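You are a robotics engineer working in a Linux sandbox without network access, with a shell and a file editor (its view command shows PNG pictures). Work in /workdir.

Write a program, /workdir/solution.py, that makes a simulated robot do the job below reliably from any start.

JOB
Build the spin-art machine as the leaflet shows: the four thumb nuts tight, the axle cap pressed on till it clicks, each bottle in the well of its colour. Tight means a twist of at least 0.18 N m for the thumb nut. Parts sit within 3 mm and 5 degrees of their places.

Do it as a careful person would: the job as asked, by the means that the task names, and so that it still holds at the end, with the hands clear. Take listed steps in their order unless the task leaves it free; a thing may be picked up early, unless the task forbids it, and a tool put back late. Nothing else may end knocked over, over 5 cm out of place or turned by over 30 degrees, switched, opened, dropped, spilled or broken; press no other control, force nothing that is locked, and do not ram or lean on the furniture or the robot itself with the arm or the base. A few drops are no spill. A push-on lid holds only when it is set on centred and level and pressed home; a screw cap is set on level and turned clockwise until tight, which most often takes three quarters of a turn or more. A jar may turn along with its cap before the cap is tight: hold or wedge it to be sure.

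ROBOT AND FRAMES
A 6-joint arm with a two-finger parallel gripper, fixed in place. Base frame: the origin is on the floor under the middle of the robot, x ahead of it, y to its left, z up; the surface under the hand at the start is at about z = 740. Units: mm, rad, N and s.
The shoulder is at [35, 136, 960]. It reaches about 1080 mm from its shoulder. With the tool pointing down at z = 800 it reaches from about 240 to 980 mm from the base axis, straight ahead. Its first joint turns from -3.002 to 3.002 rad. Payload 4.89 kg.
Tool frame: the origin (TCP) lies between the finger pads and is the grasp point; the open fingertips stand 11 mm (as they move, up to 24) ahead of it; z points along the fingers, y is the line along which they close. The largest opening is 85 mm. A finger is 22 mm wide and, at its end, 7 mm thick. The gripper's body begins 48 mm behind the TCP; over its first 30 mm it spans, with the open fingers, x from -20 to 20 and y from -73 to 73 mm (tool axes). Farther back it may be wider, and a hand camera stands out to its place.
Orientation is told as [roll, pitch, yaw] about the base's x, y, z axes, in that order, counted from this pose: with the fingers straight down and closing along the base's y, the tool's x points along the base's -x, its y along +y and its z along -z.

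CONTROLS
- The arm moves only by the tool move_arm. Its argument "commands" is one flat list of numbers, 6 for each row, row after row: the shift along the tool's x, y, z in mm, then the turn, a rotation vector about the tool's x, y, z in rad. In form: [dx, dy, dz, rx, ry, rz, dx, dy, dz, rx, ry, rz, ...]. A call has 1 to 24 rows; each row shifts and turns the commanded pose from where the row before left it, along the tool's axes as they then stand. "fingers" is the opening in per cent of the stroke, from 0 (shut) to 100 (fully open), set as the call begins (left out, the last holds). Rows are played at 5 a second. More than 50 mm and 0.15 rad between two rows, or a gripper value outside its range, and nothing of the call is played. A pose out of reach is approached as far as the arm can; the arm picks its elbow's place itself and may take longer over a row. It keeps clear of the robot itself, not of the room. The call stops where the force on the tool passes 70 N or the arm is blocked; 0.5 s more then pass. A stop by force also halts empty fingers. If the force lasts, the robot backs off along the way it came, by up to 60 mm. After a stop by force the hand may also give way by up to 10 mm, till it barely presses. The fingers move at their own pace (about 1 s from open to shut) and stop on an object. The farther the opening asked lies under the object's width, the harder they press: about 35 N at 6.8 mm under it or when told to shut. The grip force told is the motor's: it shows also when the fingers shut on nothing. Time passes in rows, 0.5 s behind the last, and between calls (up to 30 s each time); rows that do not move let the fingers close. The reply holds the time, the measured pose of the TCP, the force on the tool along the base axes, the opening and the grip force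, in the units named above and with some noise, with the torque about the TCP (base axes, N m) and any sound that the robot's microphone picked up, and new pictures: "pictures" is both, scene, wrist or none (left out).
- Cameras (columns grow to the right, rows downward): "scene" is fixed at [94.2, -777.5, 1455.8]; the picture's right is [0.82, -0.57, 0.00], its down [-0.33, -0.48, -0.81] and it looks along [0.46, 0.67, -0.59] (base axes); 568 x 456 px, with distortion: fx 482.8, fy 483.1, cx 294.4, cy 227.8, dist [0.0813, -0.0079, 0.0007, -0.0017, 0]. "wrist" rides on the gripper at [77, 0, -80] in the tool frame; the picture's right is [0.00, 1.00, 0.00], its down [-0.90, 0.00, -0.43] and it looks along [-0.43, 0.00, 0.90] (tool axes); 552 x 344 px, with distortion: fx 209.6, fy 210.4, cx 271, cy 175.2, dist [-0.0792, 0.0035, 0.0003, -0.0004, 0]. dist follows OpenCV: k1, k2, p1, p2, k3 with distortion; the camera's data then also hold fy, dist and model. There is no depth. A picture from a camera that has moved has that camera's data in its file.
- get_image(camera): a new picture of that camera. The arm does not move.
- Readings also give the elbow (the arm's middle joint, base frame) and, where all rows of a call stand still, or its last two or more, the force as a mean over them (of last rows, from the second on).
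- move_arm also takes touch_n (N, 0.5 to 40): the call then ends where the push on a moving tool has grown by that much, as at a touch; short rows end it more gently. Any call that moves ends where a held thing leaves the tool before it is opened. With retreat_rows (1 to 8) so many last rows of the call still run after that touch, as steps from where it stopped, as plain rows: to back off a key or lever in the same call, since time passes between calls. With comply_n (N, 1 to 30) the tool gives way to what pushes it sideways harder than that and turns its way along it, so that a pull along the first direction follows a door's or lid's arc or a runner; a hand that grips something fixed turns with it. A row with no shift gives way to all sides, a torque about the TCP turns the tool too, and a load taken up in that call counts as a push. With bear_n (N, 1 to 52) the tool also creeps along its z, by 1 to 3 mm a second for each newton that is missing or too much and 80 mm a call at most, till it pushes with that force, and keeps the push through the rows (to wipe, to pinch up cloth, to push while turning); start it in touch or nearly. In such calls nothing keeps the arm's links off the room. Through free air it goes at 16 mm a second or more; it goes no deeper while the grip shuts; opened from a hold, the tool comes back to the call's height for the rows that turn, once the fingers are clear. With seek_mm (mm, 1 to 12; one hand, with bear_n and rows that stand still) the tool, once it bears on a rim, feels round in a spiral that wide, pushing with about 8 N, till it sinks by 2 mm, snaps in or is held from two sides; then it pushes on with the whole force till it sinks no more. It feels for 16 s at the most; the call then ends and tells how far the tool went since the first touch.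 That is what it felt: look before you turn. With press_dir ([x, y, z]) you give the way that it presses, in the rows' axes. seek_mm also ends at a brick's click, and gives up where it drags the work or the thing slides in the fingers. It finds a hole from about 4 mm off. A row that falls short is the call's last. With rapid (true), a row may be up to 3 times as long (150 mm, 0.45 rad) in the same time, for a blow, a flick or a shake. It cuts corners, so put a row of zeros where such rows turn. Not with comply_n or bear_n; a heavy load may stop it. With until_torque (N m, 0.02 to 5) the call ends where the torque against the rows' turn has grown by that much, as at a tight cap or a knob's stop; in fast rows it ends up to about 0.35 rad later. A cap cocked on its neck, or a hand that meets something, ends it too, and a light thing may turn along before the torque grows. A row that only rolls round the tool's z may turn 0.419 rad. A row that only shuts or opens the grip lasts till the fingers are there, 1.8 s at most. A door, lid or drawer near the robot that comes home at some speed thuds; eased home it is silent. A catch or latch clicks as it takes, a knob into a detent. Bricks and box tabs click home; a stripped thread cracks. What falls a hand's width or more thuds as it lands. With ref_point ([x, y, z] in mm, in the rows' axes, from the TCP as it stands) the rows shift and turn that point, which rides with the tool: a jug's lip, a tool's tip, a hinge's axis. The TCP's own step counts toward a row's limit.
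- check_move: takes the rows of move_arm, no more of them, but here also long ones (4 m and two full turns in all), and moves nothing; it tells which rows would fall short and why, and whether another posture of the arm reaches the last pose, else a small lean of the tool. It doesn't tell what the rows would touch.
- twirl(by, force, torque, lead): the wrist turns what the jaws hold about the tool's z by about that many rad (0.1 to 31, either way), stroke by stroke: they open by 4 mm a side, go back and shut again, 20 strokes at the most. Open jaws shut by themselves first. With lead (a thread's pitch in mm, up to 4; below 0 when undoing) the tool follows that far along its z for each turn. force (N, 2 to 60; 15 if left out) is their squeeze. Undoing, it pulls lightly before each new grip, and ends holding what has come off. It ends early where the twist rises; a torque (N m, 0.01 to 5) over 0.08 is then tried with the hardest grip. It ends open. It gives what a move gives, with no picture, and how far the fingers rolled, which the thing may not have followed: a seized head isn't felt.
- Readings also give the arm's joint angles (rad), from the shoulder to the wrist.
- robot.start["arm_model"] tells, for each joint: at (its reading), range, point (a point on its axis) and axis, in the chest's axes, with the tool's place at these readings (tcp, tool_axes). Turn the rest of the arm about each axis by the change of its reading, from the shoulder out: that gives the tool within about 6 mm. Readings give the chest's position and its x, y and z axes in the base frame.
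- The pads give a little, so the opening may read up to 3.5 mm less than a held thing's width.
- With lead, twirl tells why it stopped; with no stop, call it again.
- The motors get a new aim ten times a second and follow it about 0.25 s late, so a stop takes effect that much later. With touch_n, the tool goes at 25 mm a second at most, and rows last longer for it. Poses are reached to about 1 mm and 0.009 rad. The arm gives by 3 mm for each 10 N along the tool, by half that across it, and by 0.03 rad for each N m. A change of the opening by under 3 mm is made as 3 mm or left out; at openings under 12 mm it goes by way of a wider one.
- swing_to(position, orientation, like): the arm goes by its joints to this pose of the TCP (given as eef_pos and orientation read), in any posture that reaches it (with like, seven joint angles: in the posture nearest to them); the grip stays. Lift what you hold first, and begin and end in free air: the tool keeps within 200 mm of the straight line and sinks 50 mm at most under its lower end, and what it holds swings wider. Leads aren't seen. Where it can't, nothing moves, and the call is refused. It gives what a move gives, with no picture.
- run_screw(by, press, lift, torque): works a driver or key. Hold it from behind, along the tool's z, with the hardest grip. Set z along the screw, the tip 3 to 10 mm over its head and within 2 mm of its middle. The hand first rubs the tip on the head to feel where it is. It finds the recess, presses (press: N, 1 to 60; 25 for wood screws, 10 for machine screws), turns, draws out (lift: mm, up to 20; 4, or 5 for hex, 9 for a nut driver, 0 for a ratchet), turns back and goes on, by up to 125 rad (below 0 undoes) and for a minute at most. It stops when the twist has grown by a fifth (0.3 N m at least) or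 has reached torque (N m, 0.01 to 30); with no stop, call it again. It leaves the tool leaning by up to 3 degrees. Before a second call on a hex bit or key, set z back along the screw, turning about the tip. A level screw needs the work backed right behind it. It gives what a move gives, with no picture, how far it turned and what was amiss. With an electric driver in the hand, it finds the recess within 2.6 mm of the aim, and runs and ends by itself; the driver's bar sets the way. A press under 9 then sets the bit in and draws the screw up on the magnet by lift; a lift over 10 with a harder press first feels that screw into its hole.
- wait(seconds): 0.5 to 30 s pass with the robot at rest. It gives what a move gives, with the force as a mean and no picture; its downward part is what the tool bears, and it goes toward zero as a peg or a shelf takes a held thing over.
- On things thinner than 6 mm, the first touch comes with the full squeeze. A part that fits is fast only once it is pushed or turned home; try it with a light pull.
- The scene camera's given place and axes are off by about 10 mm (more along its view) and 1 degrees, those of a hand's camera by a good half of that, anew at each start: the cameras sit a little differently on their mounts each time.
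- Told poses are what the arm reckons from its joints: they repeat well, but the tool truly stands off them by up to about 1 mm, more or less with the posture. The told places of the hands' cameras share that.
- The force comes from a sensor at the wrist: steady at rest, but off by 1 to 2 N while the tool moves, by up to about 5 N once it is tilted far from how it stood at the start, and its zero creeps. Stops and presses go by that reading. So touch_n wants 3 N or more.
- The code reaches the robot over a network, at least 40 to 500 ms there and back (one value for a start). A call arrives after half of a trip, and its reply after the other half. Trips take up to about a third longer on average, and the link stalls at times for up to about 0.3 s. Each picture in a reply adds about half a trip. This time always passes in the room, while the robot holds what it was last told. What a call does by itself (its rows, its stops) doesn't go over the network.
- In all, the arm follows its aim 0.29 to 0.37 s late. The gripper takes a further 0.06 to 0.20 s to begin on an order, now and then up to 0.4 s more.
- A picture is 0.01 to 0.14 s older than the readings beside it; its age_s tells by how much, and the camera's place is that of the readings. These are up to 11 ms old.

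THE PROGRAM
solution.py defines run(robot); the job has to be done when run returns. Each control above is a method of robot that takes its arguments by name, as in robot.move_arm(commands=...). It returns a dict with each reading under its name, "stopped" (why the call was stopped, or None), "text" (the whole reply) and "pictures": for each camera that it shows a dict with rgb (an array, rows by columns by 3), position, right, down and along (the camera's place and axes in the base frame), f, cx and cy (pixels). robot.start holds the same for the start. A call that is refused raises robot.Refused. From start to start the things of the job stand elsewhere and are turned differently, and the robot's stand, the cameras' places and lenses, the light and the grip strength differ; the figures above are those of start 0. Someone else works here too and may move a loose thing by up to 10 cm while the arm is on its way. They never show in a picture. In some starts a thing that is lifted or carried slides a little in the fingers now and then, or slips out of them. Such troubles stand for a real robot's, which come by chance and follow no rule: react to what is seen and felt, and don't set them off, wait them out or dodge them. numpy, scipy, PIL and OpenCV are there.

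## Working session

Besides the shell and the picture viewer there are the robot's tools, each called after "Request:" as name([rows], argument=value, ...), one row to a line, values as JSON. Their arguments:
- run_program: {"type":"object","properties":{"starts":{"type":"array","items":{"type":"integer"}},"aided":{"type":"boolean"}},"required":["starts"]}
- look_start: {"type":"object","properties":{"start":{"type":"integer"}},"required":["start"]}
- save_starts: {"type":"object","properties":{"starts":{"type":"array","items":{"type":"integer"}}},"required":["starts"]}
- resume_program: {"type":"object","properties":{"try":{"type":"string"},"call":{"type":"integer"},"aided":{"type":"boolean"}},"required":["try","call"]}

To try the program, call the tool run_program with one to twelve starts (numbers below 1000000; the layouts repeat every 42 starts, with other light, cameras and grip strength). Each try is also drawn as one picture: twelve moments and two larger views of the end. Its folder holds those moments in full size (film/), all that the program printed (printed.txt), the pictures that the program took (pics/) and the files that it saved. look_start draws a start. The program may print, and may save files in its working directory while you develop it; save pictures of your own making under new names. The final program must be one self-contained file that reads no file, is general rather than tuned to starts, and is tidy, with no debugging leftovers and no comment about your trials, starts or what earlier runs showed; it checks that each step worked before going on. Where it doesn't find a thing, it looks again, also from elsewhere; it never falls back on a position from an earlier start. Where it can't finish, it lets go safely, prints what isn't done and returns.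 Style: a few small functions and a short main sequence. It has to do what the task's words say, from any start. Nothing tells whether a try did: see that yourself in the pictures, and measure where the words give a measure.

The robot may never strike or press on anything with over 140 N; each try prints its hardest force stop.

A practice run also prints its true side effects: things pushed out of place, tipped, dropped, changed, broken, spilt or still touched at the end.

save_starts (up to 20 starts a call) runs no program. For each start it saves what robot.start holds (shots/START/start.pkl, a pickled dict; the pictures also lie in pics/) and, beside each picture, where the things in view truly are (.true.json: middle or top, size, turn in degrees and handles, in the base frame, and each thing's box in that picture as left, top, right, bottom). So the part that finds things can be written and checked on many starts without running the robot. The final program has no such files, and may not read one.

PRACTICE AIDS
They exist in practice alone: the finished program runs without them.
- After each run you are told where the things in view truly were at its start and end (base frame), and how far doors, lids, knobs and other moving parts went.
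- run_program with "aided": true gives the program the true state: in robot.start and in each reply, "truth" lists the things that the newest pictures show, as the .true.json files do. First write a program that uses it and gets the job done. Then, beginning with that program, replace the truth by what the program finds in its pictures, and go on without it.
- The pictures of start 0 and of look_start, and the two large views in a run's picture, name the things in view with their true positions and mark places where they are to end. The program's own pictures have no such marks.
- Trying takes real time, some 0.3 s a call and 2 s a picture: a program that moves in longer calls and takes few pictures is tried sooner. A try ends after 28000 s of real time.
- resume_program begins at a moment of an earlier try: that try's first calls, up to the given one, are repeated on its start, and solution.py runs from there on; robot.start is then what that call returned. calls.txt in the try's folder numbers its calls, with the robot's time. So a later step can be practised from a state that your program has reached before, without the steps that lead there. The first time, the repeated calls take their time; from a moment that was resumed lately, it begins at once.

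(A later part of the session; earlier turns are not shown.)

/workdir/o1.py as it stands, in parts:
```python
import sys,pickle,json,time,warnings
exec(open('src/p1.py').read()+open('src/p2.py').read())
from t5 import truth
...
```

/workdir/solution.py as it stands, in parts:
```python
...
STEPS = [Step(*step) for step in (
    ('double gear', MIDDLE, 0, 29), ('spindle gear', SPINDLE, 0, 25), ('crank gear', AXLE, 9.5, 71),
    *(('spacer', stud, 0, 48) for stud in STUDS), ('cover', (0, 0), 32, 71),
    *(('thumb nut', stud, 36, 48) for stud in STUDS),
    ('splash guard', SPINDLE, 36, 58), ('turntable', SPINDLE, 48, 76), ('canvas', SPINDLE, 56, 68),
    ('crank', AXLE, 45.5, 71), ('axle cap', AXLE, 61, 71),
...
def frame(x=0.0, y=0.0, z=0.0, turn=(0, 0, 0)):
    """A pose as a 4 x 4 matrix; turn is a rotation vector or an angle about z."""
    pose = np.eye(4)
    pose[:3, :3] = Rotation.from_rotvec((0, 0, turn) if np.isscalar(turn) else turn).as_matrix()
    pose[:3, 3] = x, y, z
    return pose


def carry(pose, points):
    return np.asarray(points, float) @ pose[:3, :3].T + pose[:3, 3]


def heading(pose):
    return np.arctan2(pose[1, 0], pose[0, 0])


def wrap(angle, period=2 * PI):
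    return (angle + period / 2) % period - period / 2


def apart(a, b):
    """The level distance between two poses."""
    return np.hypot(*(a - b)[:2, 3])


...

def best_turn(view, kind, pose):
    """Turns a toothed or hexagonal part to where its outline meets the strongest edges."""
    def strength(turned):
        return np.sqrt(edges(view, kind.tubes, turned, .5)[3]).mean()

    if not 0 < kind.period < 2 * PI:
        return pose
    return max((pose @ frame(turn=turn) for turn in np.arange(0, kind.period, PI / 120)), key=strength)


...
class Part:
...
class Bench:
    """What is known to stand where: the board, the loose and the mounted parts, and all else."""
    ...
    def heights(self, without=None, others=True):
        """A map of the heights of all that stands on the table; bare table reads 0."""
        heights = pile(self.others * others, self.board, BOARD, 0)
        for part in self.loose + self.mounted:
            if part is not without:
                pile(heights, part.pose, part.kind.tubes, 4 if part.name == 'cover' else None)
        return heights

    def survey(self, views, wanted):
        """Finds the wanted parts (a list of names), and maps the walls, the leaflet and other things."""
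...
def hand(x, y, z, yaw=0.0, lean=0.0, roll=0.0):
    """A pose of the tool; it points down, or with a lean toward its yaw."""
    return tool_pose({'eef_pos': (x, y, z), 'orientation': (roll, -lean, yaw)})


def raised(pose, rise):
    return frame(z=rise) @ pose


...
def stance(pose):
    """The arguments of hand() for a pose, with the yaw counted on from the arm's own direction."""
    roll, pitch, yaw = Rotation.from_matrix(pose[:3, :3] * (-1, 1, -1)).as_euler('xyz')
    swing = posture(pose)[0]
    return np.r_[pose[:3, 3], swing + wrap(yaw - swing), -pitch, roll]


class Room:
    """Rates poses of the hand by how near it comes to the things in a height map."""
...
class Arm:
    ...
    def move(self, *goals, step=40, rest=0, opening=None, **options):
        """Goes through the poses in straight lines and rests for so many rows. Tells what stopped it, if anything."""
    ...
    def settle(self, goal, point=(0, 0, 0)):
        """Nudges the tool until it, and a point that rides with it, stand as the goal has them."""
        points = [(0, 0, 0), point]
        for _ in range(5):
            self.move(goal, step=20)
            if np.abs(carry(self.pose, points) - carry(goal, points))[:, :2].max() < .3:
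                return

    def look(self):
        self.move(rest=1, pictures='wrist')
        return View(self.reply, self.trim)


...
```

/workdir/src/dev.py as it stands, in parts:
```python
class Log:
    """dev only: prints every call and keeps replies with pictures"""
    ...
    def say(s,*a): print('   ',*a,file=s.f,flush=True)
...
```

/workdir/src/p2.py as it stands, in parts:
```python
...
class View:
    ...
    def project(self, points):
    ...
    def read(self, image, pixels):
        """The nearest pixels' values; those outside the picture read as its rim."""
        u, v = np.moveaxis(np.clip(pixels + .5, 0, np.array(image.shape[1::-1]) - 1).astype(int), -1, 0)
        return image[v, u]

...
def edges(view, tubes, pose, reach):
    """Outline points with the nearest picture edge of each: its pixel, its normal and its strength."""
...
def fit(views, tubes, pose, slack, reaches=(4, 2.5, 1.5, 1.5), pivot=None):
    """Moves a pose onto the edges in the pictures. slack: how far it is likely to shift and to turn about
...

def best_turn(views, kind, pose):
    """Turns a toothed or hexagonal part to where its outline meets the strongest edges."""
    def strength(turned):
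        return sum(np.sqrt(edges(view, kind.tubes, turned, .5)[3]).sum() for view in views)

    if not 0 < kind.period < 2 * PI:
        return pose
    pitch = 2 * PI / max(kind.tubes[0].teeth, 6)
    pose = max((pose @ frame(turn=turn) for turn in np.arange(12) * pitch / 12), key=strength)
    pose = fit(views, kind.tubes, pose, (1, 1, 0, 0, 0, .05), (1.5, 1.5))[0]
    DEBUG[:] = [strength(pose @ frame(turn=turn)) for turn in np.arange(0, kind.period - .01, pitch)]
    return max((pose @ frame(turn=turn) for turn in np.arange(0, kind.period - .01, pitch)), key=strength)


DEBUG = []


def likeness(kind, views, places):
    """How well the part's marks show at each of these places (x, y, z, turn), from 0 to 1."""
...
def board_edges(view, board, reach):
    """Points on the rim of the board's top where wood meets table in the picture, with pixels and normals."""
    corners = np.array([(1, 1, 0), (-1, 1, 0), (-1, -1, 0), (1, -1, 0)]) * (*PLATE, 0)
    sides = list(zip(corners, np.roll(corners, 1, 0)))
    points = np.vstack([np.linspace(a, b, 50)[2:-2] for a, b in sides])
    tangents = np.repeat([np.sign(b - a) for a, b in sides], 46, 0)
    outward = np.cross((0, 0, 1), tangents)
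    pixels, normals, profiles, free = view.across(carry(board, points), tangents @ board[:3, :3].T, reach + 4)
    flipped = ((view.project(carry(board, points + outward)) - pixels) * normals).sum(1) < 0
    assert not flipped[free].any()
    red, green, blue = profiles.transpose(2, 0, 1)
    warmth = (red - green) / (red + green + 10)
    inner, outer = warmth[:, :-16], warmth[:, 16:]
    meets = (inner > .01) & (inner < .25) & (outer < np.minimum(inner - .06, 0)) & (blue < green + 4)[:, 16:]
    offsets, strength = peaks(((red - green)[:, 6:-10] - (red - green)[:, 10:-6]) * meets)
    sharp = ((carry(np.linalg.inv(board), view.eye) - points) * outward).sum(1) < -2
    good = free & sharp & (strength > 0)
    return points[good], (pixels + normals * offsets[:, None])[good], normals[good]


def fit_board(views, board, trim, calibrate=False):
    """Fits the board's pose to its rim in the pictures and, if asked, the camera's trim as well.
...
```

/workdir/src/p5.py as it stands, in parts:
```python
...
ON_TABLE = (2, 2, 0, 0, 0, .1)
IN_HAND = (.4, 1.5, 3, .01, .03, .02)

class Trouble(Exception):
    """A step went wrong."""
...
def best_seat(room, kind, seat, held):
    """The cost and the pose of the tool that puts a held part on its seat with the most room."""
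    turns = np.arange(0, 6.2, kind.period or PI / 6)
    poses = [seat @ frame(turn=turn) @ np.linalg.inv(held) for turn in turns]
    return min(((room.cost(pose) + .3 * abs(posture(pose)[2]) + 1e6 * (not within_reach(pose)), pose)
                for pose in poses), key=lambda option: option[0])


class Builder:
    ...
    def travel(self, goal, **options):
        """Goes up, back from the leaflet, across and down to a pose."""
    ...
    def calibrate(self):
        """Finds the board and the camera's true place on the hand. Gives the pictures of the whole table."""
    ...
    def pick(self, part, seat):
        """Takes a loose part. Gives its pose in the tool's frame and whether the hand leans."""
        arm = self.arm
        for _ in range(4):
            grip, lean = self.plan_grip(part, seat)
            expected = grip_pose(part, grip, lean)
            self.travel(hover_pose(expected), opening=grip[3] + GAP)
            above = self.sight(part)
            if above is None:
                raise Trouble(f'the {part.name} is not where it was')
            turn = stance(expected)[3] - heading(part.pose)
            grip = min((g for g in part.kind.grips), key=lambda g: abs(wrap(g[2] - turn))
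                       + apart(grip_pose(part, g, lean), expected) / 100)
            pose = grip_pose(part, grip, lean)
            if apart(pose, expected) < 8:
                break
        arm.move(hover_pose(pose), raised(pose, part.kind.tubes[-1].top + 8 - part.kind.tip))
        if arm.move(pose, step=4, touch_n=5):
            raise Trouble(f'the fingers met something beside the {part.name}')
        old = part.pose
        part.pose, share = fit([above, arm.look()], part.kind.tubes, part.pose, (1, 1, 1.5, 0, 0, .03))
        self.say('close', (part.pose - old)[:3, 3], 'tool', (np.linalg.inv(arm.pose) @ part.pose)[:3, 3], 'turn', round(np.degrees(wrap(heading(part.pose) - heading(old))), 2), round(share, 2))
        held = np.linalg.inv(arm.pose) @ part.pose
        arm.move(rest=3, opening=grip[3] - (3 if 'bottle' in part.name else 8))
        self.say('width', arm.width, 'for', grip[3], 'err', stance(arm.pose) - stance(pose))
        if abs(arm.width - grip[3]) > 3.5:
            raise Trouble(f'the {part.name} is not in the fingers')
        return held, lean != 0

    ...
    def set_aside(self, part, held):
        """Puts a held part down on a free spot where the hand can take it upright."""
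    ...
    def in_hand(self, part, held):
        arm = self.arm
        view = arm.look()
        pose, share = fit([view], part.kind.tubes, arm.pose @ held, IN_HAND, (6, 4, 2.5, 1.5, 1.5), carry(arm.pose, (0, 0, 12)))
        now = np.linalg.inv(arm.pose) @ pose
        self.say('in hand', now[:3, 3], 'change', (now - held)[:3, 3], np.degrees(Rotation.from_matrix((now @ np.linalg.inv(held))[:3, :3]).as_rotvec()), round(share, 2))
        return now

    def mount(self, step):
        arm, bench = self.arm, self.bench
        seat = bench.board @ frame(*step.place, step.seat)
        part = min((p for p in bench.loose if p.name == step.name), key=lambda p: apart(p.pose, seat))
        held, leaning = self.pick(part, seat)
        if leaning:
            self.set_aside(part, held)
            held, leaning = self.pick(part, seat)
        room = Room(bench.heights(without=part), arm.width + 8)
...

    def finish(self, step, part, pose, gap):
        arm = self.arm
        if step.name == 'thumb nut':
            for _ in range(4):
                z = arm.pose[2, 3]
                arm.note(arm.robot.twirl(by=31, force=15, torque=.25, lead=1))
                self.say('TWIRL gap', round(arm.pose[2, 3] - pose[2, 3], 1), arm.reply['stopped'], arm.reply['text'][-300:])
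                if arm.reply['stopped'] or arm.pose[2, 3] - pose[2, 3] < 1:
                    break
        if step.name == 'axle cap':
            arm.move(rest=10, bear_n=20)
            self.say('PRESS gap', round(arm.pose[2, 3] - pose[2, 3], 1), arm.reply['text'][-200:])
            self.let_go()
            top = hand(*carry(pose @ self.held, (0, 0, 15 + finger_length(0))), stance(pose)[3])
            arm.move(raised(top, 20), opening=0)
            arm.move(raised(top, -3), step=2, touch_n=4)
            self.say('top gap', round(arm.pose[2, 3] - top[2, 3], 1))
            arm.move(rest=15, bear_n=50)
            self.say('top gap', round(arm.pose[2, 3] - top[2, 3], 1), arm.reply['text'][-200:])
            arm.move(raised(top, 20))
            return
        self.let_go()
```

```bash
cd /workdir; python - <<'E'
import re
p=open('src/p2.py').read()
p=p.replace('''def best_turn(views, kind, pose):
    """Turns a toothed or hexagonal part to where its outline meets the strongest edges."""
    def strength(turned):
        return sum(np.sqrt(edges(view, kind.tubes, turned, .5)[3]).sum() for view in views)
''','''def best_turn(view, kind, pose):
    """Turns a toothed or hexagonal part to where its outline meets the strongest edges."""
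    def strength(turned):
        return np.sqrt(edges(view, kind.tubes, turned, .5)[3]).sum()
''').replace("    pose = fit(views, kind.tubes, pose, (1, 1, 0, 0, 0, .05), (1.5, 1.5))[0]\n    DEBUG[:] = [strength(pose @ frame(turn=turn)) for turn in np.arange(0, kind.period - .01, pitch)]\n","    pose = fit([view], kind.tubes, pose, (1, 1, 0, 0, 0, .05), (1.5, 1.5))[0]\n").replace("DEBUG = []\n\n\n","")
p=p.replace('''    flipped = ((view.project(carry(board, points + outward)) - pixels) * normals).sum(1) < 0
    assert not flipped[free].any()
''','')
open('src/p2.py','w').write(p)

p=open('src/p5.py').read()
p=p.replace("IN_HAND = (.4, 1.5, 3, .01, .03, .02)","IN_HAND = (.15, 1.5, 3, .005, .005, .01)")
p=p.replace('''        part.pose, share = fit([above, arm.look()], part.kind.tubes, part.pose, (1, 1, 1.5, 0, 0, .03))
''','''        close = arm.look()
        part.pose, share = fit([close], part.kind.tubes, part.pose, (1, 1, 0, 0, 0, .03))
        part.pose = best_turn(close, part.kind, part.pose)
''')
i=p.index("    def mount(self, step):")
p=p[:i]+'''    def inspect(self):
        """Looks at the machine from above, and notes where the board now stands."""
        arm, bench = self.arm, self.bench
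        for dx, z, yaw in ((45, 920, 0), (0, 980, 1.2), (0, 980, -1.2)):
            self.travel(hand(bench.board[0, 3] + dx, bench.board[1, 3], z, yaw), opening=85)
            view = arm.look()
            board, _, agree = fit_board([view], bench.board, arm.trim)
            self.say('track', (board - bench.board)[:2, 3], round(np.degrees(wrap(heading(board) - heading(bench.board))), 2), agree, board[:2, 3])
            if agree >= 45:
                for part in bench.mounted:
                    part.pose = board @ np.linalg.inv(bench.board) @ part.pose
                bench.board = board
                return view
        raise Trouble('the board is not to be seen')

    def mount(self, step):
        arm, bench = self.arm, self.bench
        seat = bench.board @ frame(*step.place, step.seat)
        part = min((p for p in bench.loose if p.name == step.name), key=lambda p: apart(p.pose, seat))
        held, leaning = self.pick(part, seat)
        if leaning:
            self.set_aside(part, held)
            held, leaning = self.pick(part, seat)
        room = Room(bench.heights(without=part), arm.width + 8)
        cost, pose = best_seat(room, part.kind, seat, held)
        self.travel(raised(pose, 90 - step.seat))
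        seat, held = pose @ held, self.in_hand(part, held)
        self.held = held
        pose = seat @ np.linalg.inv(held)
        if step.name != 'cover':
            pose = hand(*stance(pose)[:4])
            pose = frame(*(seat - pose @ held)[:3, 3]) @ pose
        depth = step.entry - step.seat
        arm.settle(raised(pose, depth + 4), carry(held, (140, 0, 0)) if step.name == 'cover' else (0, 0, 0))
        self.say('seat cost', round(cost, 1), 'err', stance(arm.pose) - stance(raised(pose, depth + 4)))
        arm.move(raised(arm.pose, pose[2, 3] - arm.pose[2, 3] - 3), step=2, touch_n=8)
        gap = arm.pose[2, 3] - pose[2, 3]
        self.say('RESULT', step.name, 'gap', round(gap, 1), 'of', depth, (arm.pose - pose)[:2, 3], arm.reply['ft_force'], arm.reply['wrist_torque'])
        for _ in range(4):
            if gap < (2.5 if step.name not in ('thumb nut', 'axle cap') else depth - 1.5):
                break
            arm.move(rest=2, bear_n=10, seek_mm=3)
            gap = arm.pose[2, 3] - pose[2, 3]
            self.say('SEEK gap', round(gap, 1), (arm.pose - pose)[:2, 3], arm.reply['stopped'])
        self.finish(step, part, pose, gap)
        part.pose = seat
        bench.loose.remove(part)
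        bench.mounted.append(part)
        view = self.inspect()
        seen, share = fit([view], part.kind.tubes, part.pose, ON_TABLE)
        like = likeness(part.kind, [view], np.array([[*seen[:3, 3], heading(seen)]]))
        self.say('after', (np.linalg.inv(bench.board) @ seen)[:2, 3] - step.place, round(np.degrees(wrap(heading(seen) - heading(part.pose))), 1), round(share, 2), like)

'''+p[p.index("    def finish(self, step"):]
p=p.replace("arm.reply['text'][-300:])","arm.reply['text'][-120:].replace('\\n',' | '))")
open('src/p5.py','w').write(p)
E
cat > exp/e6.py <<'E'
np.set_printoptions(precision=2,suppress=True,linewidth=200)
STATE=None
def keep(B,i):
    import pickle
    b=B.bench
    pickle.dump(dict(i=i,trim=B.arm.trim,board=b.board,loose=[(p.name,p.pose) for p in b.loose],mounted=[(p.name,p.pose) for p in b.mounted],others=b.others),open(f'state{i}.pkl','wb'))
    B.say('STATE',i,'call',B.arm.robot.n)
def run(robot):
    robot=Log(robot);B=Builder(robot);first=0
    if STATE:
        import pickle,zlib,base64
        s=pickle.loads(zlib.decompress(base64.b64decode(STATE)));first=s['i'];B.arm.trim=s['trim'];b=B.bench=Bench(s['board'])
        b.loose=[Part(*x) for x in s['loose']];b.mounted=[Part(*x) for x in s['mounted']];b.others=s['others']
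    else:
        views=B.calibrate();B.bench.survey(views,[s.name for s in STEPS])
    for i,step in list(enumerate(STEPS))[first:]:
        keep(B,i);robot.say('=====',step.name)
        try: B.mount(step)
        except Trouble as e: robot.say('TROUBLE',e);break
E
cat > b.sh <<'E'
#!/bin/bash
# b.sh expfile [run step]
cd /workdir; cat src/p[0-9].py src/dev.py $1 > solution.py
if [ -n "$2" ]; then python - $2 $3 <<'P'
import sys,zlib,base64
s=base64.b64encode(zlib.compress(open(f'runs/{sys.argv[1]}/state{sys.argv[2]}.pkl','rb').read())).decode()
t=open('solution.py').read().replace('STATE=None',f'STATE="{s}"');open('solution.py','w').write(t)
P
grep "STATE $3 " runs/$2/log.txt; fi
python -m py_compile solution.py
E
./b.sh exp/e6.py
```

```text
(no output)
```

Request:
run_program(starts=[0,3])

```text
start 0: the program ran to its end; ended at 1298 s after 328 calls; force stops 0; side effects: none; picture: runs/012_start0/film.png
truly, at the start (base frame, mm): spindle gear middle [382.0, -232.0, 769.0], turned -68.0 degrees; double gear middle [394.0, -378.0, 755.0], turned -108.0 degrees; crank gear middle [534.0, -203.0, 765.0], turned -80.0 degrees; spacer middle [492.0, 166.0, 756.0], turned -46.0 degrees; spacer middle [725.0, 175.0, 756.0], turned -25.0 degrees; spacer middle [444.0, 40.0, 756.0], turned -56.0 degrees; spacer middle [738.0, 129.0, 756.0], turned 51.0 degrees; gear cover middle [628.0, 320.0, 750.0], turned 0.0 degrees; splash guard middle [708.0, -229.0, 760.0], turned -91.0 degrees; turntable middle [740.0, -416.0, 750.0], turned -172.0 degrees; round canvas middle [391.0, 486.0, 748.0], turned 91.0 degrees; crank middle [737.0, -92.0, 760.0], turned -84.0 degrees; dropper bottle middle [821.0, 474.0, 780.0], turned -117.0 degrees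; dropper bottle middle [353.0, 352.0, 780.0], turned 142.0 degrees; thumb nut middle [395.0, 143.0, 746.0], turned -64.0 degrees; thumb nut middle [453.0, -13.0, 746.0], turned -129.0 degrees
truly, at the end (base frame, mm): double gear middle [607.0, 41.0, 783.0], turned -90.0 degrees; crank gear middle [607.0, -23.0, 803.0], turned 30.0 degrees; spacer middle [545.0, 162.0, 784.0], turned -68.0 degrees; spacer middle [544.0, -84.0, 784.0], turned -130.0 degrees; spacer middle [670.0, -85.0, 784.0], turned 87.0 degrees; gear cover middle [608.0, 38.0, 810.0], turned -90.0 degrees; splash guard middle [608.0, 99.0, 824.0], turned 26.0 degrees; turntable middle [608.0, 99.0, 828.0], turned -158.0 degrees; round canvas middle [608.0, 99.0, 834.0], turned 36.0 degrees; crank middle [474.0, 103.0, 752.0], turned -145.0 degrees; dropper bottle middle [353.0, 352.0, 780.0], turned 142.0 degrees; thumb nut middle [545.0, 161.0, 810.0], turned -100.0 degrees; thumb nut middle [671.0, 161.0, 813.0], turned 104.0 degrees; thumb nut middle [544.0, -85.0, 810.0], turned 41.0 degrees; thumb nut middle [670.0, -85.0, 811.0], turned -34.0 degrees; axle cap middle [298.0, -82.0, 748.0], turned -49.0 degrees

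start 3: the program ran to its end; ended at 1682 s after 386 calls; force stops 0; side effects: none; picture: runs/012_start3/film.png
truly, at the start (base frame, mm): spindle gear middle [693.0, -233.0, 769.0], turned -119.0 degrees; double gear middle [673.0, -95.0, 755.0], turned -84.0 degrees; crank gear middle [565.0, 79.0, 765.0], turned -93.0 degrees; spacer middle [994.0, 451.0, 756.0], turned 106.0 degrees; spacer middle [649.0, 258.0, 756.0], turned -2.0 degrees; spacer middle [750.0, -64.0, 756.0], turned -36.0 degrees; spacer middle [906.0, 229.0, 756.0], turned 71.0 degrees; gear cover middle [770.0, 472.0, 750.0], turned 1.0 degrees; splash guard middle [873.0, -45.0, 760.0], turned -90.0 degrees; turntable middle [830.0, -210.0, 750.0], turned -173.0 degrees; round canvas middle [790.0, 648.0, 748.0], turned 50.0 degrees; crank middle [891.0, 118.0, 760.0], turned 76.0 degrees; dropper bottle middle [469.0, 405.0, 780.0], turned -76.0 degrees; dropper bottle middle [907.0, 658.0, 780.0], turned -59.0 degrees; thumb nut middle [631.0, 336.0, 746.0], turned 145.0 degrees; thumb nut middle [610.0, 272.0, 746.0], turned -8.0 degrees
truly, at the end (base frame, mm): spindle gear middle [755.0, 246.0, 797.0], turned 155.0 degrees; double gear middle [755.0, 189.0, 783.0], turned -91.0 degrees; crank gear middle [754.0, 125.0, 803.0], turned -90.0 degrees; spacer middle [819.0, 308.0, 784.0], turned 168.0 degrees; spacer middle [693.0, 310.0, 784.0], turned 98.0 degrees; spacer middle [816.0, 62.0, 784.0], turned 67.0 degrees; spacer middle [690.0, 64.0, 784.0], turned 156.0 degrees; gear cover middle [754.0, 187.0, 810.0], turned -91.0 degrees; splash guard middle [756.0, 247.0, 824.0], turned 8.0 degrees; turntable middle [755.0, 246.0, 828.0], turned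 -143.0 degrees; round canvas middle [755.0, 246.0, 834.0], turned 28.0 degrees; crank middle [754.0, 109.0, 835.0], turned -90.0 degrees; dropper bottle middle [489.0, 362.0, 759.0], turned -113.0 degrees; dropper bottle middle [907.0, 658.0, 780.0], turned -59.0 degrees; thumb nut middle [693.0, 310.0, 810.0], turned 119.0 degrees; thumb nut middle [690.0, 64.0, 810.0], turned -151.0 degrees
```

```bash
cd /workdir; for s in 0 3; do echo "######## $s"; grep -v '^#' runs/012_start$s/log.txt | grep -v -E '^ +(sight|fit|STATE|width)' | cut -c1-210 | sed 's/; the commanded pose is now the measured one//; s/stopped in row 2: it sank and bears again, or is held from two sides/sank/' ; done | head -230
```

```text
######## 0
    board [608.61  39.96 768.82] -90.06569176855444 [-7.05  1.92  2.15 -0.01  0.39  1.74] 1309 [np.float32(0.0), np.float32(152.44705)]
    ===== double gear
    plan double gear [ 395.7  -378.92] cost 0.1 0.9 [ 0.    0.    5.59 17.2 ] 0.0
    close [0.05 0.28 0.  ] tool [ 0.65  0.02 44.68] turn 0.15 0.65
    in hand [ 0.48  0.8  48.52] change [-0.18  0.78  3.84] [-0.1  -0.21  2.42] 0.5
    seat cost 1161.0 err [ 0.09 -0.24  0.16  0.    0.   -0.  ]
    RESULT double gear gap 0.6 of 29 [ 0.69 -0.14] [0.4, -0.2, 6.3] [-0.08, -0.05, 0.02]
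    track [ 0.12 -0.17] 0.06 178 [608.73  39.78]
    after [ 0.24 -0.29] -1.0 0.8 [1.]
    ===== spindle gear
    plan spindle gear [ 384.67 -230.87] cost 0.0 0.9 [ 0.    0.    5.24 16.  ] 0.0
    close [ 0.45 -0.04  0.  ] tool [ 0.9   0.71 50.18] turn 30.06 0.5
    in hand [ 0.96  1.93 50.31] change [0.06 1.22 0.13] [-0.4   0.06  0.22] 0.58
    seat cost 6.4 err [0.15 0.37 0.47 0.   0.   0.  ]
    RESULT spindle gear gap 26.1 of 25 [0.25 0.17] [0.3, 0.1, 1.0] [0.0, 0.0, -0.01]
    SEEK gap -0.1 [-0.45 -2.13] sank
    track [-0.23  0.09] 0.02 178 [608.5   39.87]
    after [-0.36  0.34] -1.5 0.52 [0.99]
    ===== crank gear
    plan crank gear [ 534.59 -203.31] cost 0.0 0.5 [ 0.    0.    5.59 21.8 ] 0.0
    close [ 0.46 -0.3   0.  ] tool [-0.03 -0.24 39.78] turn 0.3 0.57
    in hand [ 0.5  -0.45 40.53] change [ 0.53 -0.22  0.75] [0.21 0.42 0.38] 0.52
    seat cost 3.4 err [-0.06 -0.    0.16 -0.    0.   -0.01]
    RESULT crank gear gap 0.2 of 61.5 [-0.26  0.4 ] [0.9, 0.4, 0.6] [-0.05, 0.1, 0.01]
    track [ 0.14 -0.27] -0.04 178 [608.64  39.6 ]
    after [ 0.81 -0.08] -0.1 0.71 [0.97]
    ===== spacer
    plan spacer [739.09 129.16] cost 0.1 0.7 [ 0.    0.    5.93 17.6 ] 0.0
    close [ 0.7  -0.05  0.  ] tool [-0.57  0.01 35.68] turn -0.0 0.64
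    in hand [-0.44  0.05 35.85] change [0.13 0.04 0.16] [-0.07  0.17 -0.  ] 0.79
    seat cost 3.6 err [-0.2  -0.18  0.74  0.    0.   -0.01]
    RESULT spacer gap -0.2 of 48 [0.5  0.42] [-1.7, 1.7, 6.8] [-0.08, 0.03, 0.03]
    track [0.2  0.41] 0.01 176 [608.84  40.01]
    after [1.39 0.09] -9.7 0.7 [0.34]
    ===== spacer
    plan spacer [492.38 166.33] cost 0.0 0.6 [ 0.    0.    0.17 17.6 ] 0.0
    close [ 0.64 -0.05  0.  ] tool [ 0.29 -0.18 35.78] turn 0.0 0.58
    in hand [ 0.04  0.42 35.91] change [-0.24  0.6   0.12] [-0.13 -0.39 -0.  ] 0.73
    seat cost 3.4 err [ 0.08  0.21  0.38 -0.01  0.    0.  ]
    RESULT spacer gap 35.2 of 48 [0.38 0.21] [0.6, 0.1, -0.6] [-0.08, 0.02, -0.02]
    SEEK gap -0.0 [ 0.88 -2.29] sank
    track [ 0.05 -1.18] 0.22 173 [608.89  38.83]
    after [-0.95 -0.06] -7.5 0.71 [0.8]
    ===== spacer
    plan spacer [444.75  40.35] cost 0.1 0.7 [ 0.    0.    5.76 17.6 ] 0.0
    close [ 0.85 -0.21  0.  ] tool [-0.91  0.15 36.49] turn 0.0 0.55
    in hand [-0.7   1.54 37.7 ] change [0.2  1.39 1.21] [-0.11  0.16 -0.01] 0.81
    seat cost 3.6 err [ 0.56 -0.28  0.68  0.    0.   -0.01]
    RESULT spacer gap 46.8 of 48 [0.16 0.22] [0.3, 0.2, 0.7] [-0.03, 0.01, 0.02]
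    SEEK gap -1.1 [-0.84 -2.38] sank
    track [-0.15 -0.21] 0.02 169 [608.74  38.62]
    after [ 0.22 -0.31] -7.2 0.82 [0.78]
    ===== spacer
    plan spacer [725.98 174.94] cost 0.0 0.6 [ 0.   0.   0.  17.6] 0.0
    close [ 0.73 -0.2   0.  ] tool [-0.79 -0.55 36.58] turn 0.0 0.59
    in hand [-0.56  0.12 37.85] change [0.23 0.67 1.26] [-0.16  0.2   0.02] 0.85
    seat cost 3.5 err [ 0.53  0.36  0.74 -0.   -0.   -0.  ]
    RESULT spacer gap 45.9 of 48 [0.23 0.66] [-0.6, 0.4, 1.4] [0.03, -0.02, 0.01]
    SEEK gap -1.7 [0.33 1.16] sank
    track [0.71 0.23] -0.3 168 [609.45  38.85]
    after [-0.69  0.7 ] -9.4 0.65 [0.79]
    ===== cover
    plan cover [628.16 318.85] cost 0.4 0.6 [-60.     0.     1.57  29.6 ] 0.0
    close [-0.23 -0.21  0.  ] tool [  0.26 -59.52  29.16] turn -0.33 0.39
    in hand [ -0.39 -58.86  27.65] change [-0.65  0.66 -1.52] [ 0.11 -0.36 -0.42] 0.58
    seat cost 2.3 err [ 0.42  0.1   0.4  -0.01  0.01  0.  ]
    RESULT cover gap 1.3 of 39 [-0.38  0.3 ] [0.4, -0.8, -1.3] [0.19, 0.1, 0.02]
    track [ 0.17 -0.14] 0.05 122 [609.62  38.7 ]
    after [-0.   -0.37] -0.2 0.55 [0.93]
    ===== thumb nut
    plan thumb nut [737.32  50.66] cost 0.0 8.3 [ 0.  0.  0. 26.] 0.0
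    close [0.72 0.36 0.  ] tool [-0.5   0.51 28.19] turn 0.01 0.68
    in hand [-0.45  0.22 28.21] change [ 0.05 -0.28  0.02] [-0.    0.03 -0.01] 0.75
    seat cost 41.3 err [ 0.28 -0.66  0.18  0.    0.    0.  ]
    RESULT thumb nut gap 5.6 of 12 [-0.02 -0.46] [-0.7, 0.7, 1.2] [-0.08, -0.12, 0.02]
    TWIRL gap 2.6 None ion: [0.2, 0.0, 959.9] | chest axes: [[1.0, 0.0, 0.0], [0.0, 1.0, 0.0], [0.0, 0.0, 1.0]] | fingers rolled: 18.675 | strokes: 7
    TWIRL gap 0.4 None ion: [0.2, 0.0, 959.9] | chest axes: [[1.0, 0.0, 0.0], [0.0, 1.0, 0.0], [0.0, 0.0, 1.0]] | fingers rolled: 15.708 | strokes: 6
    track [-0.44 -0.06] -0.19 127 [609.18  38.65]
    after [1.17 0.76] -3.3 0.68 [1.]
    ===== thumb nut
    plan thumb nut [396.24 144.15] cost 0.9 0.9 [ 0.  0.  0. 26.] -5.0
    close [0.62 0.18 0.  ] tool [-1.51  0.27 28.36] turn 0.0 0.86
    aside [470.  64.]
    gap 0.09999999999979536
    plan thumb nut [470.  64.] cost 0.0 8.0 [ 0.  0.  0. 26.] 0.0
    close [0.56 0.03 0.  ] tool [-0.14  0.04 27.88] turn 0.0 0.84
    in hand [-0.23  0.57 27.87] change [-0.09  0.54 -0.01] [0.02 0.06 0.  ] 0.82
    seat cost 41.9 err [-0.   -0.15 -0.29 -0.   -0.    0.  ]
    RESULT thumb nut gap 5.7 of 12 [-0.1  -0.25] [-0.3, -0.8, 0.5] [0.1, -0.03, 0.03]
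    TWIRL gap 3.8 None ion: [0.2, 0.0, 959.9] | chest axes: [[1.0, 0.0, 0.0], [0.0, 1.0, 0.0], [0.0, 0.0, 1.0]] | fingers rolled: 18.151 | strokes: 7
    TWIRL gap 1.9 None ion: [0.2, 0.0, 959.9] | chest axes: [[1.0, 0.0, 0.0], [0.0, 1.0, 0.0], [0.0, 0.0, 1.0]] | fingers rolled: 15.708 | strokes: 6
    TWIRL gap 1.1 the twist at the wrist rose to the torque asked for .0, 0.0], [0.0, 0.0, 1.0]] | fingers rolled: 3.927 | strokes: 4 | stopped: the twist at the wrist rose to the torque asked for
    track [-0.37 -0.09] 0.26 121 [608.81  38.55]
    after [-0.75 -0.35] -7.9 0.53 [1.]
    ===== thumb nut
    plan thumb nut [ 490.42 -117.45] cost 0.2 8.4 [ 0.  0.  0. 26.] 0.0
    close [0.32 0.46 0.  ] tool [-0.09  0.45 27.88] turn -0.0 0.78
    in hand [-0.16  0.72 28.01] change [-0.08  0.27  0.13] [-0.03  0.07  0.01] 0.68
    seat cost 42.8 err [-0.23 -0.01 -0.43  0.    0.    0.  ]
    RESULT thumb nut gap 5.8 of 12 [-0.03  0.29] [-0.3, -0.7, 0.6] [0.15, -0.01, 0.0]
    TWIRL gap 4.6 None ion: [0.2, 0.0, 959.9] | chest axes: [[1.0, 0.0, 0.0], [0.0, 1.0, 0.0], [0.0, 0.0, 1.0]] | fingers rolled: 18.675 | strokes: 7
    TWIRL gap 3.9 None ion: [0.2, 0.0, 959.9] | chest axes: [[1.0, 0.0, 0.0], [0.0, 1.0, 0.0], [0.0, 0.0, 1.0]] | fingers rolled: 15.708 | strokes: 6
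    TWIRL gap 3.9 the twist at the wrist rose to the torque asked for .0, 0.0], [0.0, 0.0, 1.0]] | fingers rolled: 3.491 | strokes: 4 | stopped: the twist at the wrist rose to the torque asked for
    track [-0.21 -0.26] -0.04 119 [608.61  38.29]
    after [ 0.16 -0.01] -9.9 0.57 [1.]
    ===== thumb nut
    plan thumb nut [453.57 -12.22] cost 0.0 8.2 [ 0.    0.    5.76 26.  ] 0.0
    close [ 0.87 -0.09  0.  ] tool [ 0.05  0.94 28.08] turn -0.0 0.7
    in hand [ 0.02  0.21 29.65] change [-0.03 -0.73  1.57] [ 0.05 -0.15 -0.  ] 0.79
    seat cost 41.6 err [-0.21  0.22  0.53 -0.    0.    0.  ]
    RESULT thumb nut gap 9.6 of 12 [-0.21  0.82] [-1.4, 0.4, 0.6] [0.07, -0.1, 0.01]
    TWIRL gap 8.8 None ion: [0.2, 0.0, 959.9] | chest axes: [[1.0, 0.0, 0.0], [0.0, 1.0, 0.0], [0.0, 0.0, 1.0]] | fingers rolled: 13.439 | strokes: 5
    TWIRL gap 10.3 the grip shut on nothing : [[1.0, 0.0, 0.0], [0.0, 1.0, 0.0], [0.0, 0.0, 1.0]] | fingers rolled: 9.425 | strokes: 4 | stopped: the grip shut on nothing
    track [-0.02  0.08] 0.02 122 [608.59  38.37]
    after [-2.72  2.09] -3.7 0.84 [1.]
    ===== splash guard
    plan splash guard [ 710.44 -230.58] cost 0.0 8.8 [ 0.    0.    5.76 36.5 ] 0.0
    close [-0.1   0.57  0.  ] tool [ 0.55  0.19 27.18] turn 0.01 0.27
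    in hand [ 0.11  0.39 28.73] change [-0.44  0.2   1.55] [0.1  0.58 0.03] 0.53
    seat cost 46.1 err [-0.04  0.02  0.35 -0.    0.    0.  ]
    RESULT splash guard gap 7.6 of 22 [0.06 1.12] [-3.0, 1.5, -1.8] [0.07, -0.02, 0.02]
    SEEK gap -2.2 [-0.64  0.52] None
    track [-0.45 -0.1 ] -0.19 53 [608.14  38.27]
    after [0.97 0.78] 5.4 0.14 [0.97]
    ===== turntable
    plan turntable [ 741.39 -416.26] cost 0.0 4035.5 [28.6  34.09  5.59  3.5 ] 0.0
    close [ 0.01 -0.38  0.  ] tool [ -0.64 -44.9   34.7 ] turn 0.18 0.55
    in hand [ -0.66 -43.    32.75] change [-0.02  1.9  -1.95] [-0.06  0.12 -0.08] 0.72
    seat cost 20153.5 err [ 0.17 -0.22 -0.66  0.    0.   -0.  ]
    RESULT turntable gap 1.3 of 28 [0.37 0.28] [0.2, -1.0, 2.2] [0.04, 0.03, 0.02]
    track [ 0.49 -0.06] -0.24 53 [608.63  38.21]
    after [-1.15 -0.06] 3.7 0.36 [0.94]
    ===== canvas
    plan canvas [390.77 485.91] cost 0.0 3341.2 [ 0.   0.   0.7 56. ] 0.0
    close [-0.02  0.17  0.  ] tool [-0.24  0.62 24.68] turn -0.56 0.7
    in hand [-0.27  0.46 23.83] change [-0.02 -0.16 -0.85] [0.15 0.02 0.  ] 0.63
    seat cost 17005.0 err [-0.7  -0.5  -0.15 -0.    0.   -0.  ]
    RESULT canvas gap 2.7 of 12 [-0.4 -0.1] [-1.3, 0.3, 1.7] [-0.05, -0.22, 0.03]
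    SEEK gap 2.4 [-0.2  2. ] None
    track [24.36 -0.26] 0.11 36 [632.98  37.95]
    track [-0.51  1.11] 0.13 51 [608.11  39.32]
    after [-1.68  0.13] -1.4 0.75 [0.89]
    ===== crank
    plan crank [735.76 -77.97] cost 2131.4 2131.4 [ 0  0  0 30] -50.0
    close [ 0.21 -0.49  0.  ] tool [-13.71  -0.71  26.53] turn -0.33 0.81
    aside [422.  32.]
    gap -0.6000000000001364
    plan crank [422.  32.] cost 1.1 1.1 [ 0  0  0 30] -5.0
    close [ 0.13 -1.01  0.  ] tool [-1.72 -0.15 28.44] turn 0.72 0.69
    TROUBLE stopped in row 11: the held thing left the tool
######## 3
    board [759.19 188.88 767.72] -89.99108739225562 [-2.66  2.75 11.89 -0.05  0.65  0.36] 1297 [np.float32(0.0), np.float32(150.94852)]
    ===== double gear
    plan double gear [674.15 -95.95] cost 0.1 1.4 [ 0.    0.    5.59 17.2 ] 0.0
    close [ 0.23 -0.01  0.  ] tool [ 0.78 -0.12 44.18] turn 0.02 0.59
    in hand [ 0.65  0.26 44.53] change [-0.14  0.38  0.35] [-0.03 -0.17  0.12] 0.58
    seat cost 9.0 err [ 0.49 -0.72 -0.35 -0.   -0.    0.  ]
    RESULT double gear gap -0.5 of 29 [ 0.19 -0.72] [-1.9, 0.1, 4.4] [-0.05, -0.1, 0.0]
    track [ 0.06 -0.12] 0.05 145 [759.25 188.76]
    after [ 0.05 -0.28] -0.3 0.78 [1.]
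    ===== spindle gear
    plan spindle gear [ 694.03 -234.51] cost 0.0 1.0 [ 0.    0.    5.59 16.  ] 0.0
    close [0.17 0.13 0.  ] tool [ 0.69 -0.45 50.78] turn 29.61 0.46
    in hand [ 0.95  0.66 51.67] change [0.26 1.11 0.89] [ 0.06  0.27 -0.85] 0.46
    seat cost 6.4 err [-0.08 -0.16 -0.08  0.    0.    0.  ]
    RESULT spindle gear gap 25.3 of 25 [ 0.42 -0.26] [-0.7, 0.4, 0.5] [-0.07, -0.1, 0.01]
    SEEK gap -1.0 [-0.88  0.14] sank
    track [0.1 0.2] -0.03 143 [759.35 188.96]
    after [-0.18  0.46] 2.7 0.48 [0.99]
    ===== crank gear
    plan crank gear [566.62  78.22] cost 0.0 0.5 [ 0.    0.    6.11 21.8 ] 0.0
    close [-0.34  0.22  0.  ] tool [ 2.34  0.03 39.88] turn 36.22 0.51
    in hand [ 2.43 -0.81 38.97] change [ 0.09 -0.83 -0.91] [ 0.49  0.11 -0.19] 0.65
    seat cost 2.9 err [ 0.02  0.51  0.11  0.01 -0.    0.  ]
    RESULT crank gear gap 1.5 of 61.5 [-0.08 -0.29] [0.2, 0.0, 0.8] [0.0, -0.03, 0.02]
    track [-0.06 -0.14] 0.05 147 [759.29 188.81]
    after [0.4 0.3] 0.1 0.67 [0.97]
    ===== spacer
    plan spacer [751.71 -65.24] cost 0.0 0.7 [ 0.    0.    5.93 17.6 ] 0.0
    close [ 0.56 -0.12  0.  ] tool [ 0.61  0.15 36.78] turn -0.0 0.54
    in hand [ 0.85 -1.17 38.58] change [ 0.24 -1.32  1.8 ] [-0.01  0.2  -0.01] 0.7
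    seat cost 7.3 err [-0.15 -0.24  0.1   0.01  0.    0.  ]
    RESULT spacer gap 46.1 of 48 [-0.55 -0.24] [0.1, 0.0, 1.0] [-0.02, -0.03, 0.0]
    SEEK gap -5.2 [-0.15  2.36] sank
    track [-0.17  0.49] -0.06 138 [759.12 189.3 ]
    after [0.91 0.99] -10.2 0.62 [0.39]
    ===== spacer
    plan spacer [650.14 256.7 ] cost 0.1 0.7 [ 0.   0.   0.  17.6] 0.0
    close [0.47 0.76 0.  ] tool [-0.86  0.3  36.29] turn -0.0 0.65
    in hand [-0.57 -0.16 38.83] change [ 0.29 -0.47  2.55] [-0.07  0.24 -0.02] 0.73
    seat cost 3.8 err [-0.02  0.22 -0.15 -0.    0.    0.  ]
    RESULT spacer gap 45.3 of 48 [-0.22  0.22] [-0.3, 0.0, 0.1] [0.01, -0.05, 0.02]
    SEEK gap -3.8 [-1.42  2.32] sank
    track [ 0.31 -0.46] -0.01 137 [759.43 188.84]
    after [-1.01 -0.36] -7.2 0.72 [0.76]
    ===== spacer
    plan spacer [907.87 227.88] cost 0.0 0.7 [ 0.    0.    0.17 17.6 ] 0.0
    close [0.12 0.44 0.  ] tool [-0.06  0.88 35.88] turn -0.0 0.54
    in hand [-0.12 -0.63 37.76] change [-0.06 -1.51  1.87] [ 0.14 -0.14  0.  ] 0.8
    seat cost 8.0 err [ 0.27  0.08 -0.67  0.    0.   -0.  ]
    RESULT spacer gap 46.3 of 48 [ 0.37 -0.02] [-0.6, -0.2, 1.5] [0.02, -0.09, 0.01]
    SEEK gap -2.6 [-0.23  2.18] sank
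    track [-0.1   0.04] -0.02 131 [759.34 188.88]
    after [0.5  0.25] -7.7 0.74 [0.57]
    ===== spacer
    plan spacer [997.35 448.36] cost 4038.8 4038.8 [ 0.    0.    3.14 17.6 ] -45.0
    close [-0.2  -0.23  0.  ] tool [-17.8    0.33  34.09] turn 0.0 0.71
    aside [614.  96.]
    gap 0.5000000000001137
    plan spacer [614.  96.] cost 0.0 0.6 [ 0.    0.    0.17 17.6 ] 0.0
    close [0.3  0.01 0.  ] tool [ 0.48 -0.21 36.38] turn -0.0 0.57
    in hand [ 0.72 -0.99 38.23] change [ 0.24 -0.77  1.85] [-0.07  0.24 -0.  ] 0.65
    seat cost 5.5 err [-0.47  0.22 -0.25 -0.    0.    0.01]
    RESULT spacer gap 46.1 of 48 [-0.57  0.42] [-1.5, 0.2, 0.3] [-0.03, -0.23, 0.0]
    SEEK gap -2.9 [0.63 2.22] sank
    track [-0.31 -0.01] 0.0 131 [759.03 188.86]
    after [-1.38  0.92] -10.9 0.7 [0.88]
    ===== cover
    plan cover [770.05 470.86] cost 0.3 0.6 [-60.     0.     1.57  29.6 ] 0.0
    close [0.03 0.41 0.  ] tool [  0.03 -59.72  30.  ] turn -0.09 0.5
    in hand [ -1.18 -59.57  27.37] change [-1.21  0.15 -2.64] [-0.17 -0.62 -0.7 ] 0.5
    seat cost 2.1 err [ 0.04  0.42  0.01  0.   -0.   -0.  ]
    RESULT cover gap 5.8 of 39 [-0.96  0.32] [-0.5, 1.0, -0.4] [-0.05, -0.1, 0.02]
    SEEK gap 0.8 [-2.36 -0.68] sank
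    track [-0.59 -1.81] 0.28 116 [758.44 187.05]
    after [-1.19 -0.29] -0.2 0.5 [0.96]
    ===== thumb nut
    plan thumb nut [594.73 -62.47] cost 0.0 8.1 [ 0.    0.    5.76 26.  ] 0.0
    close [-0.06 -0.22  0.  ] tool [ 0.44 -0.42 27.78] turn 0.01 0.83
```

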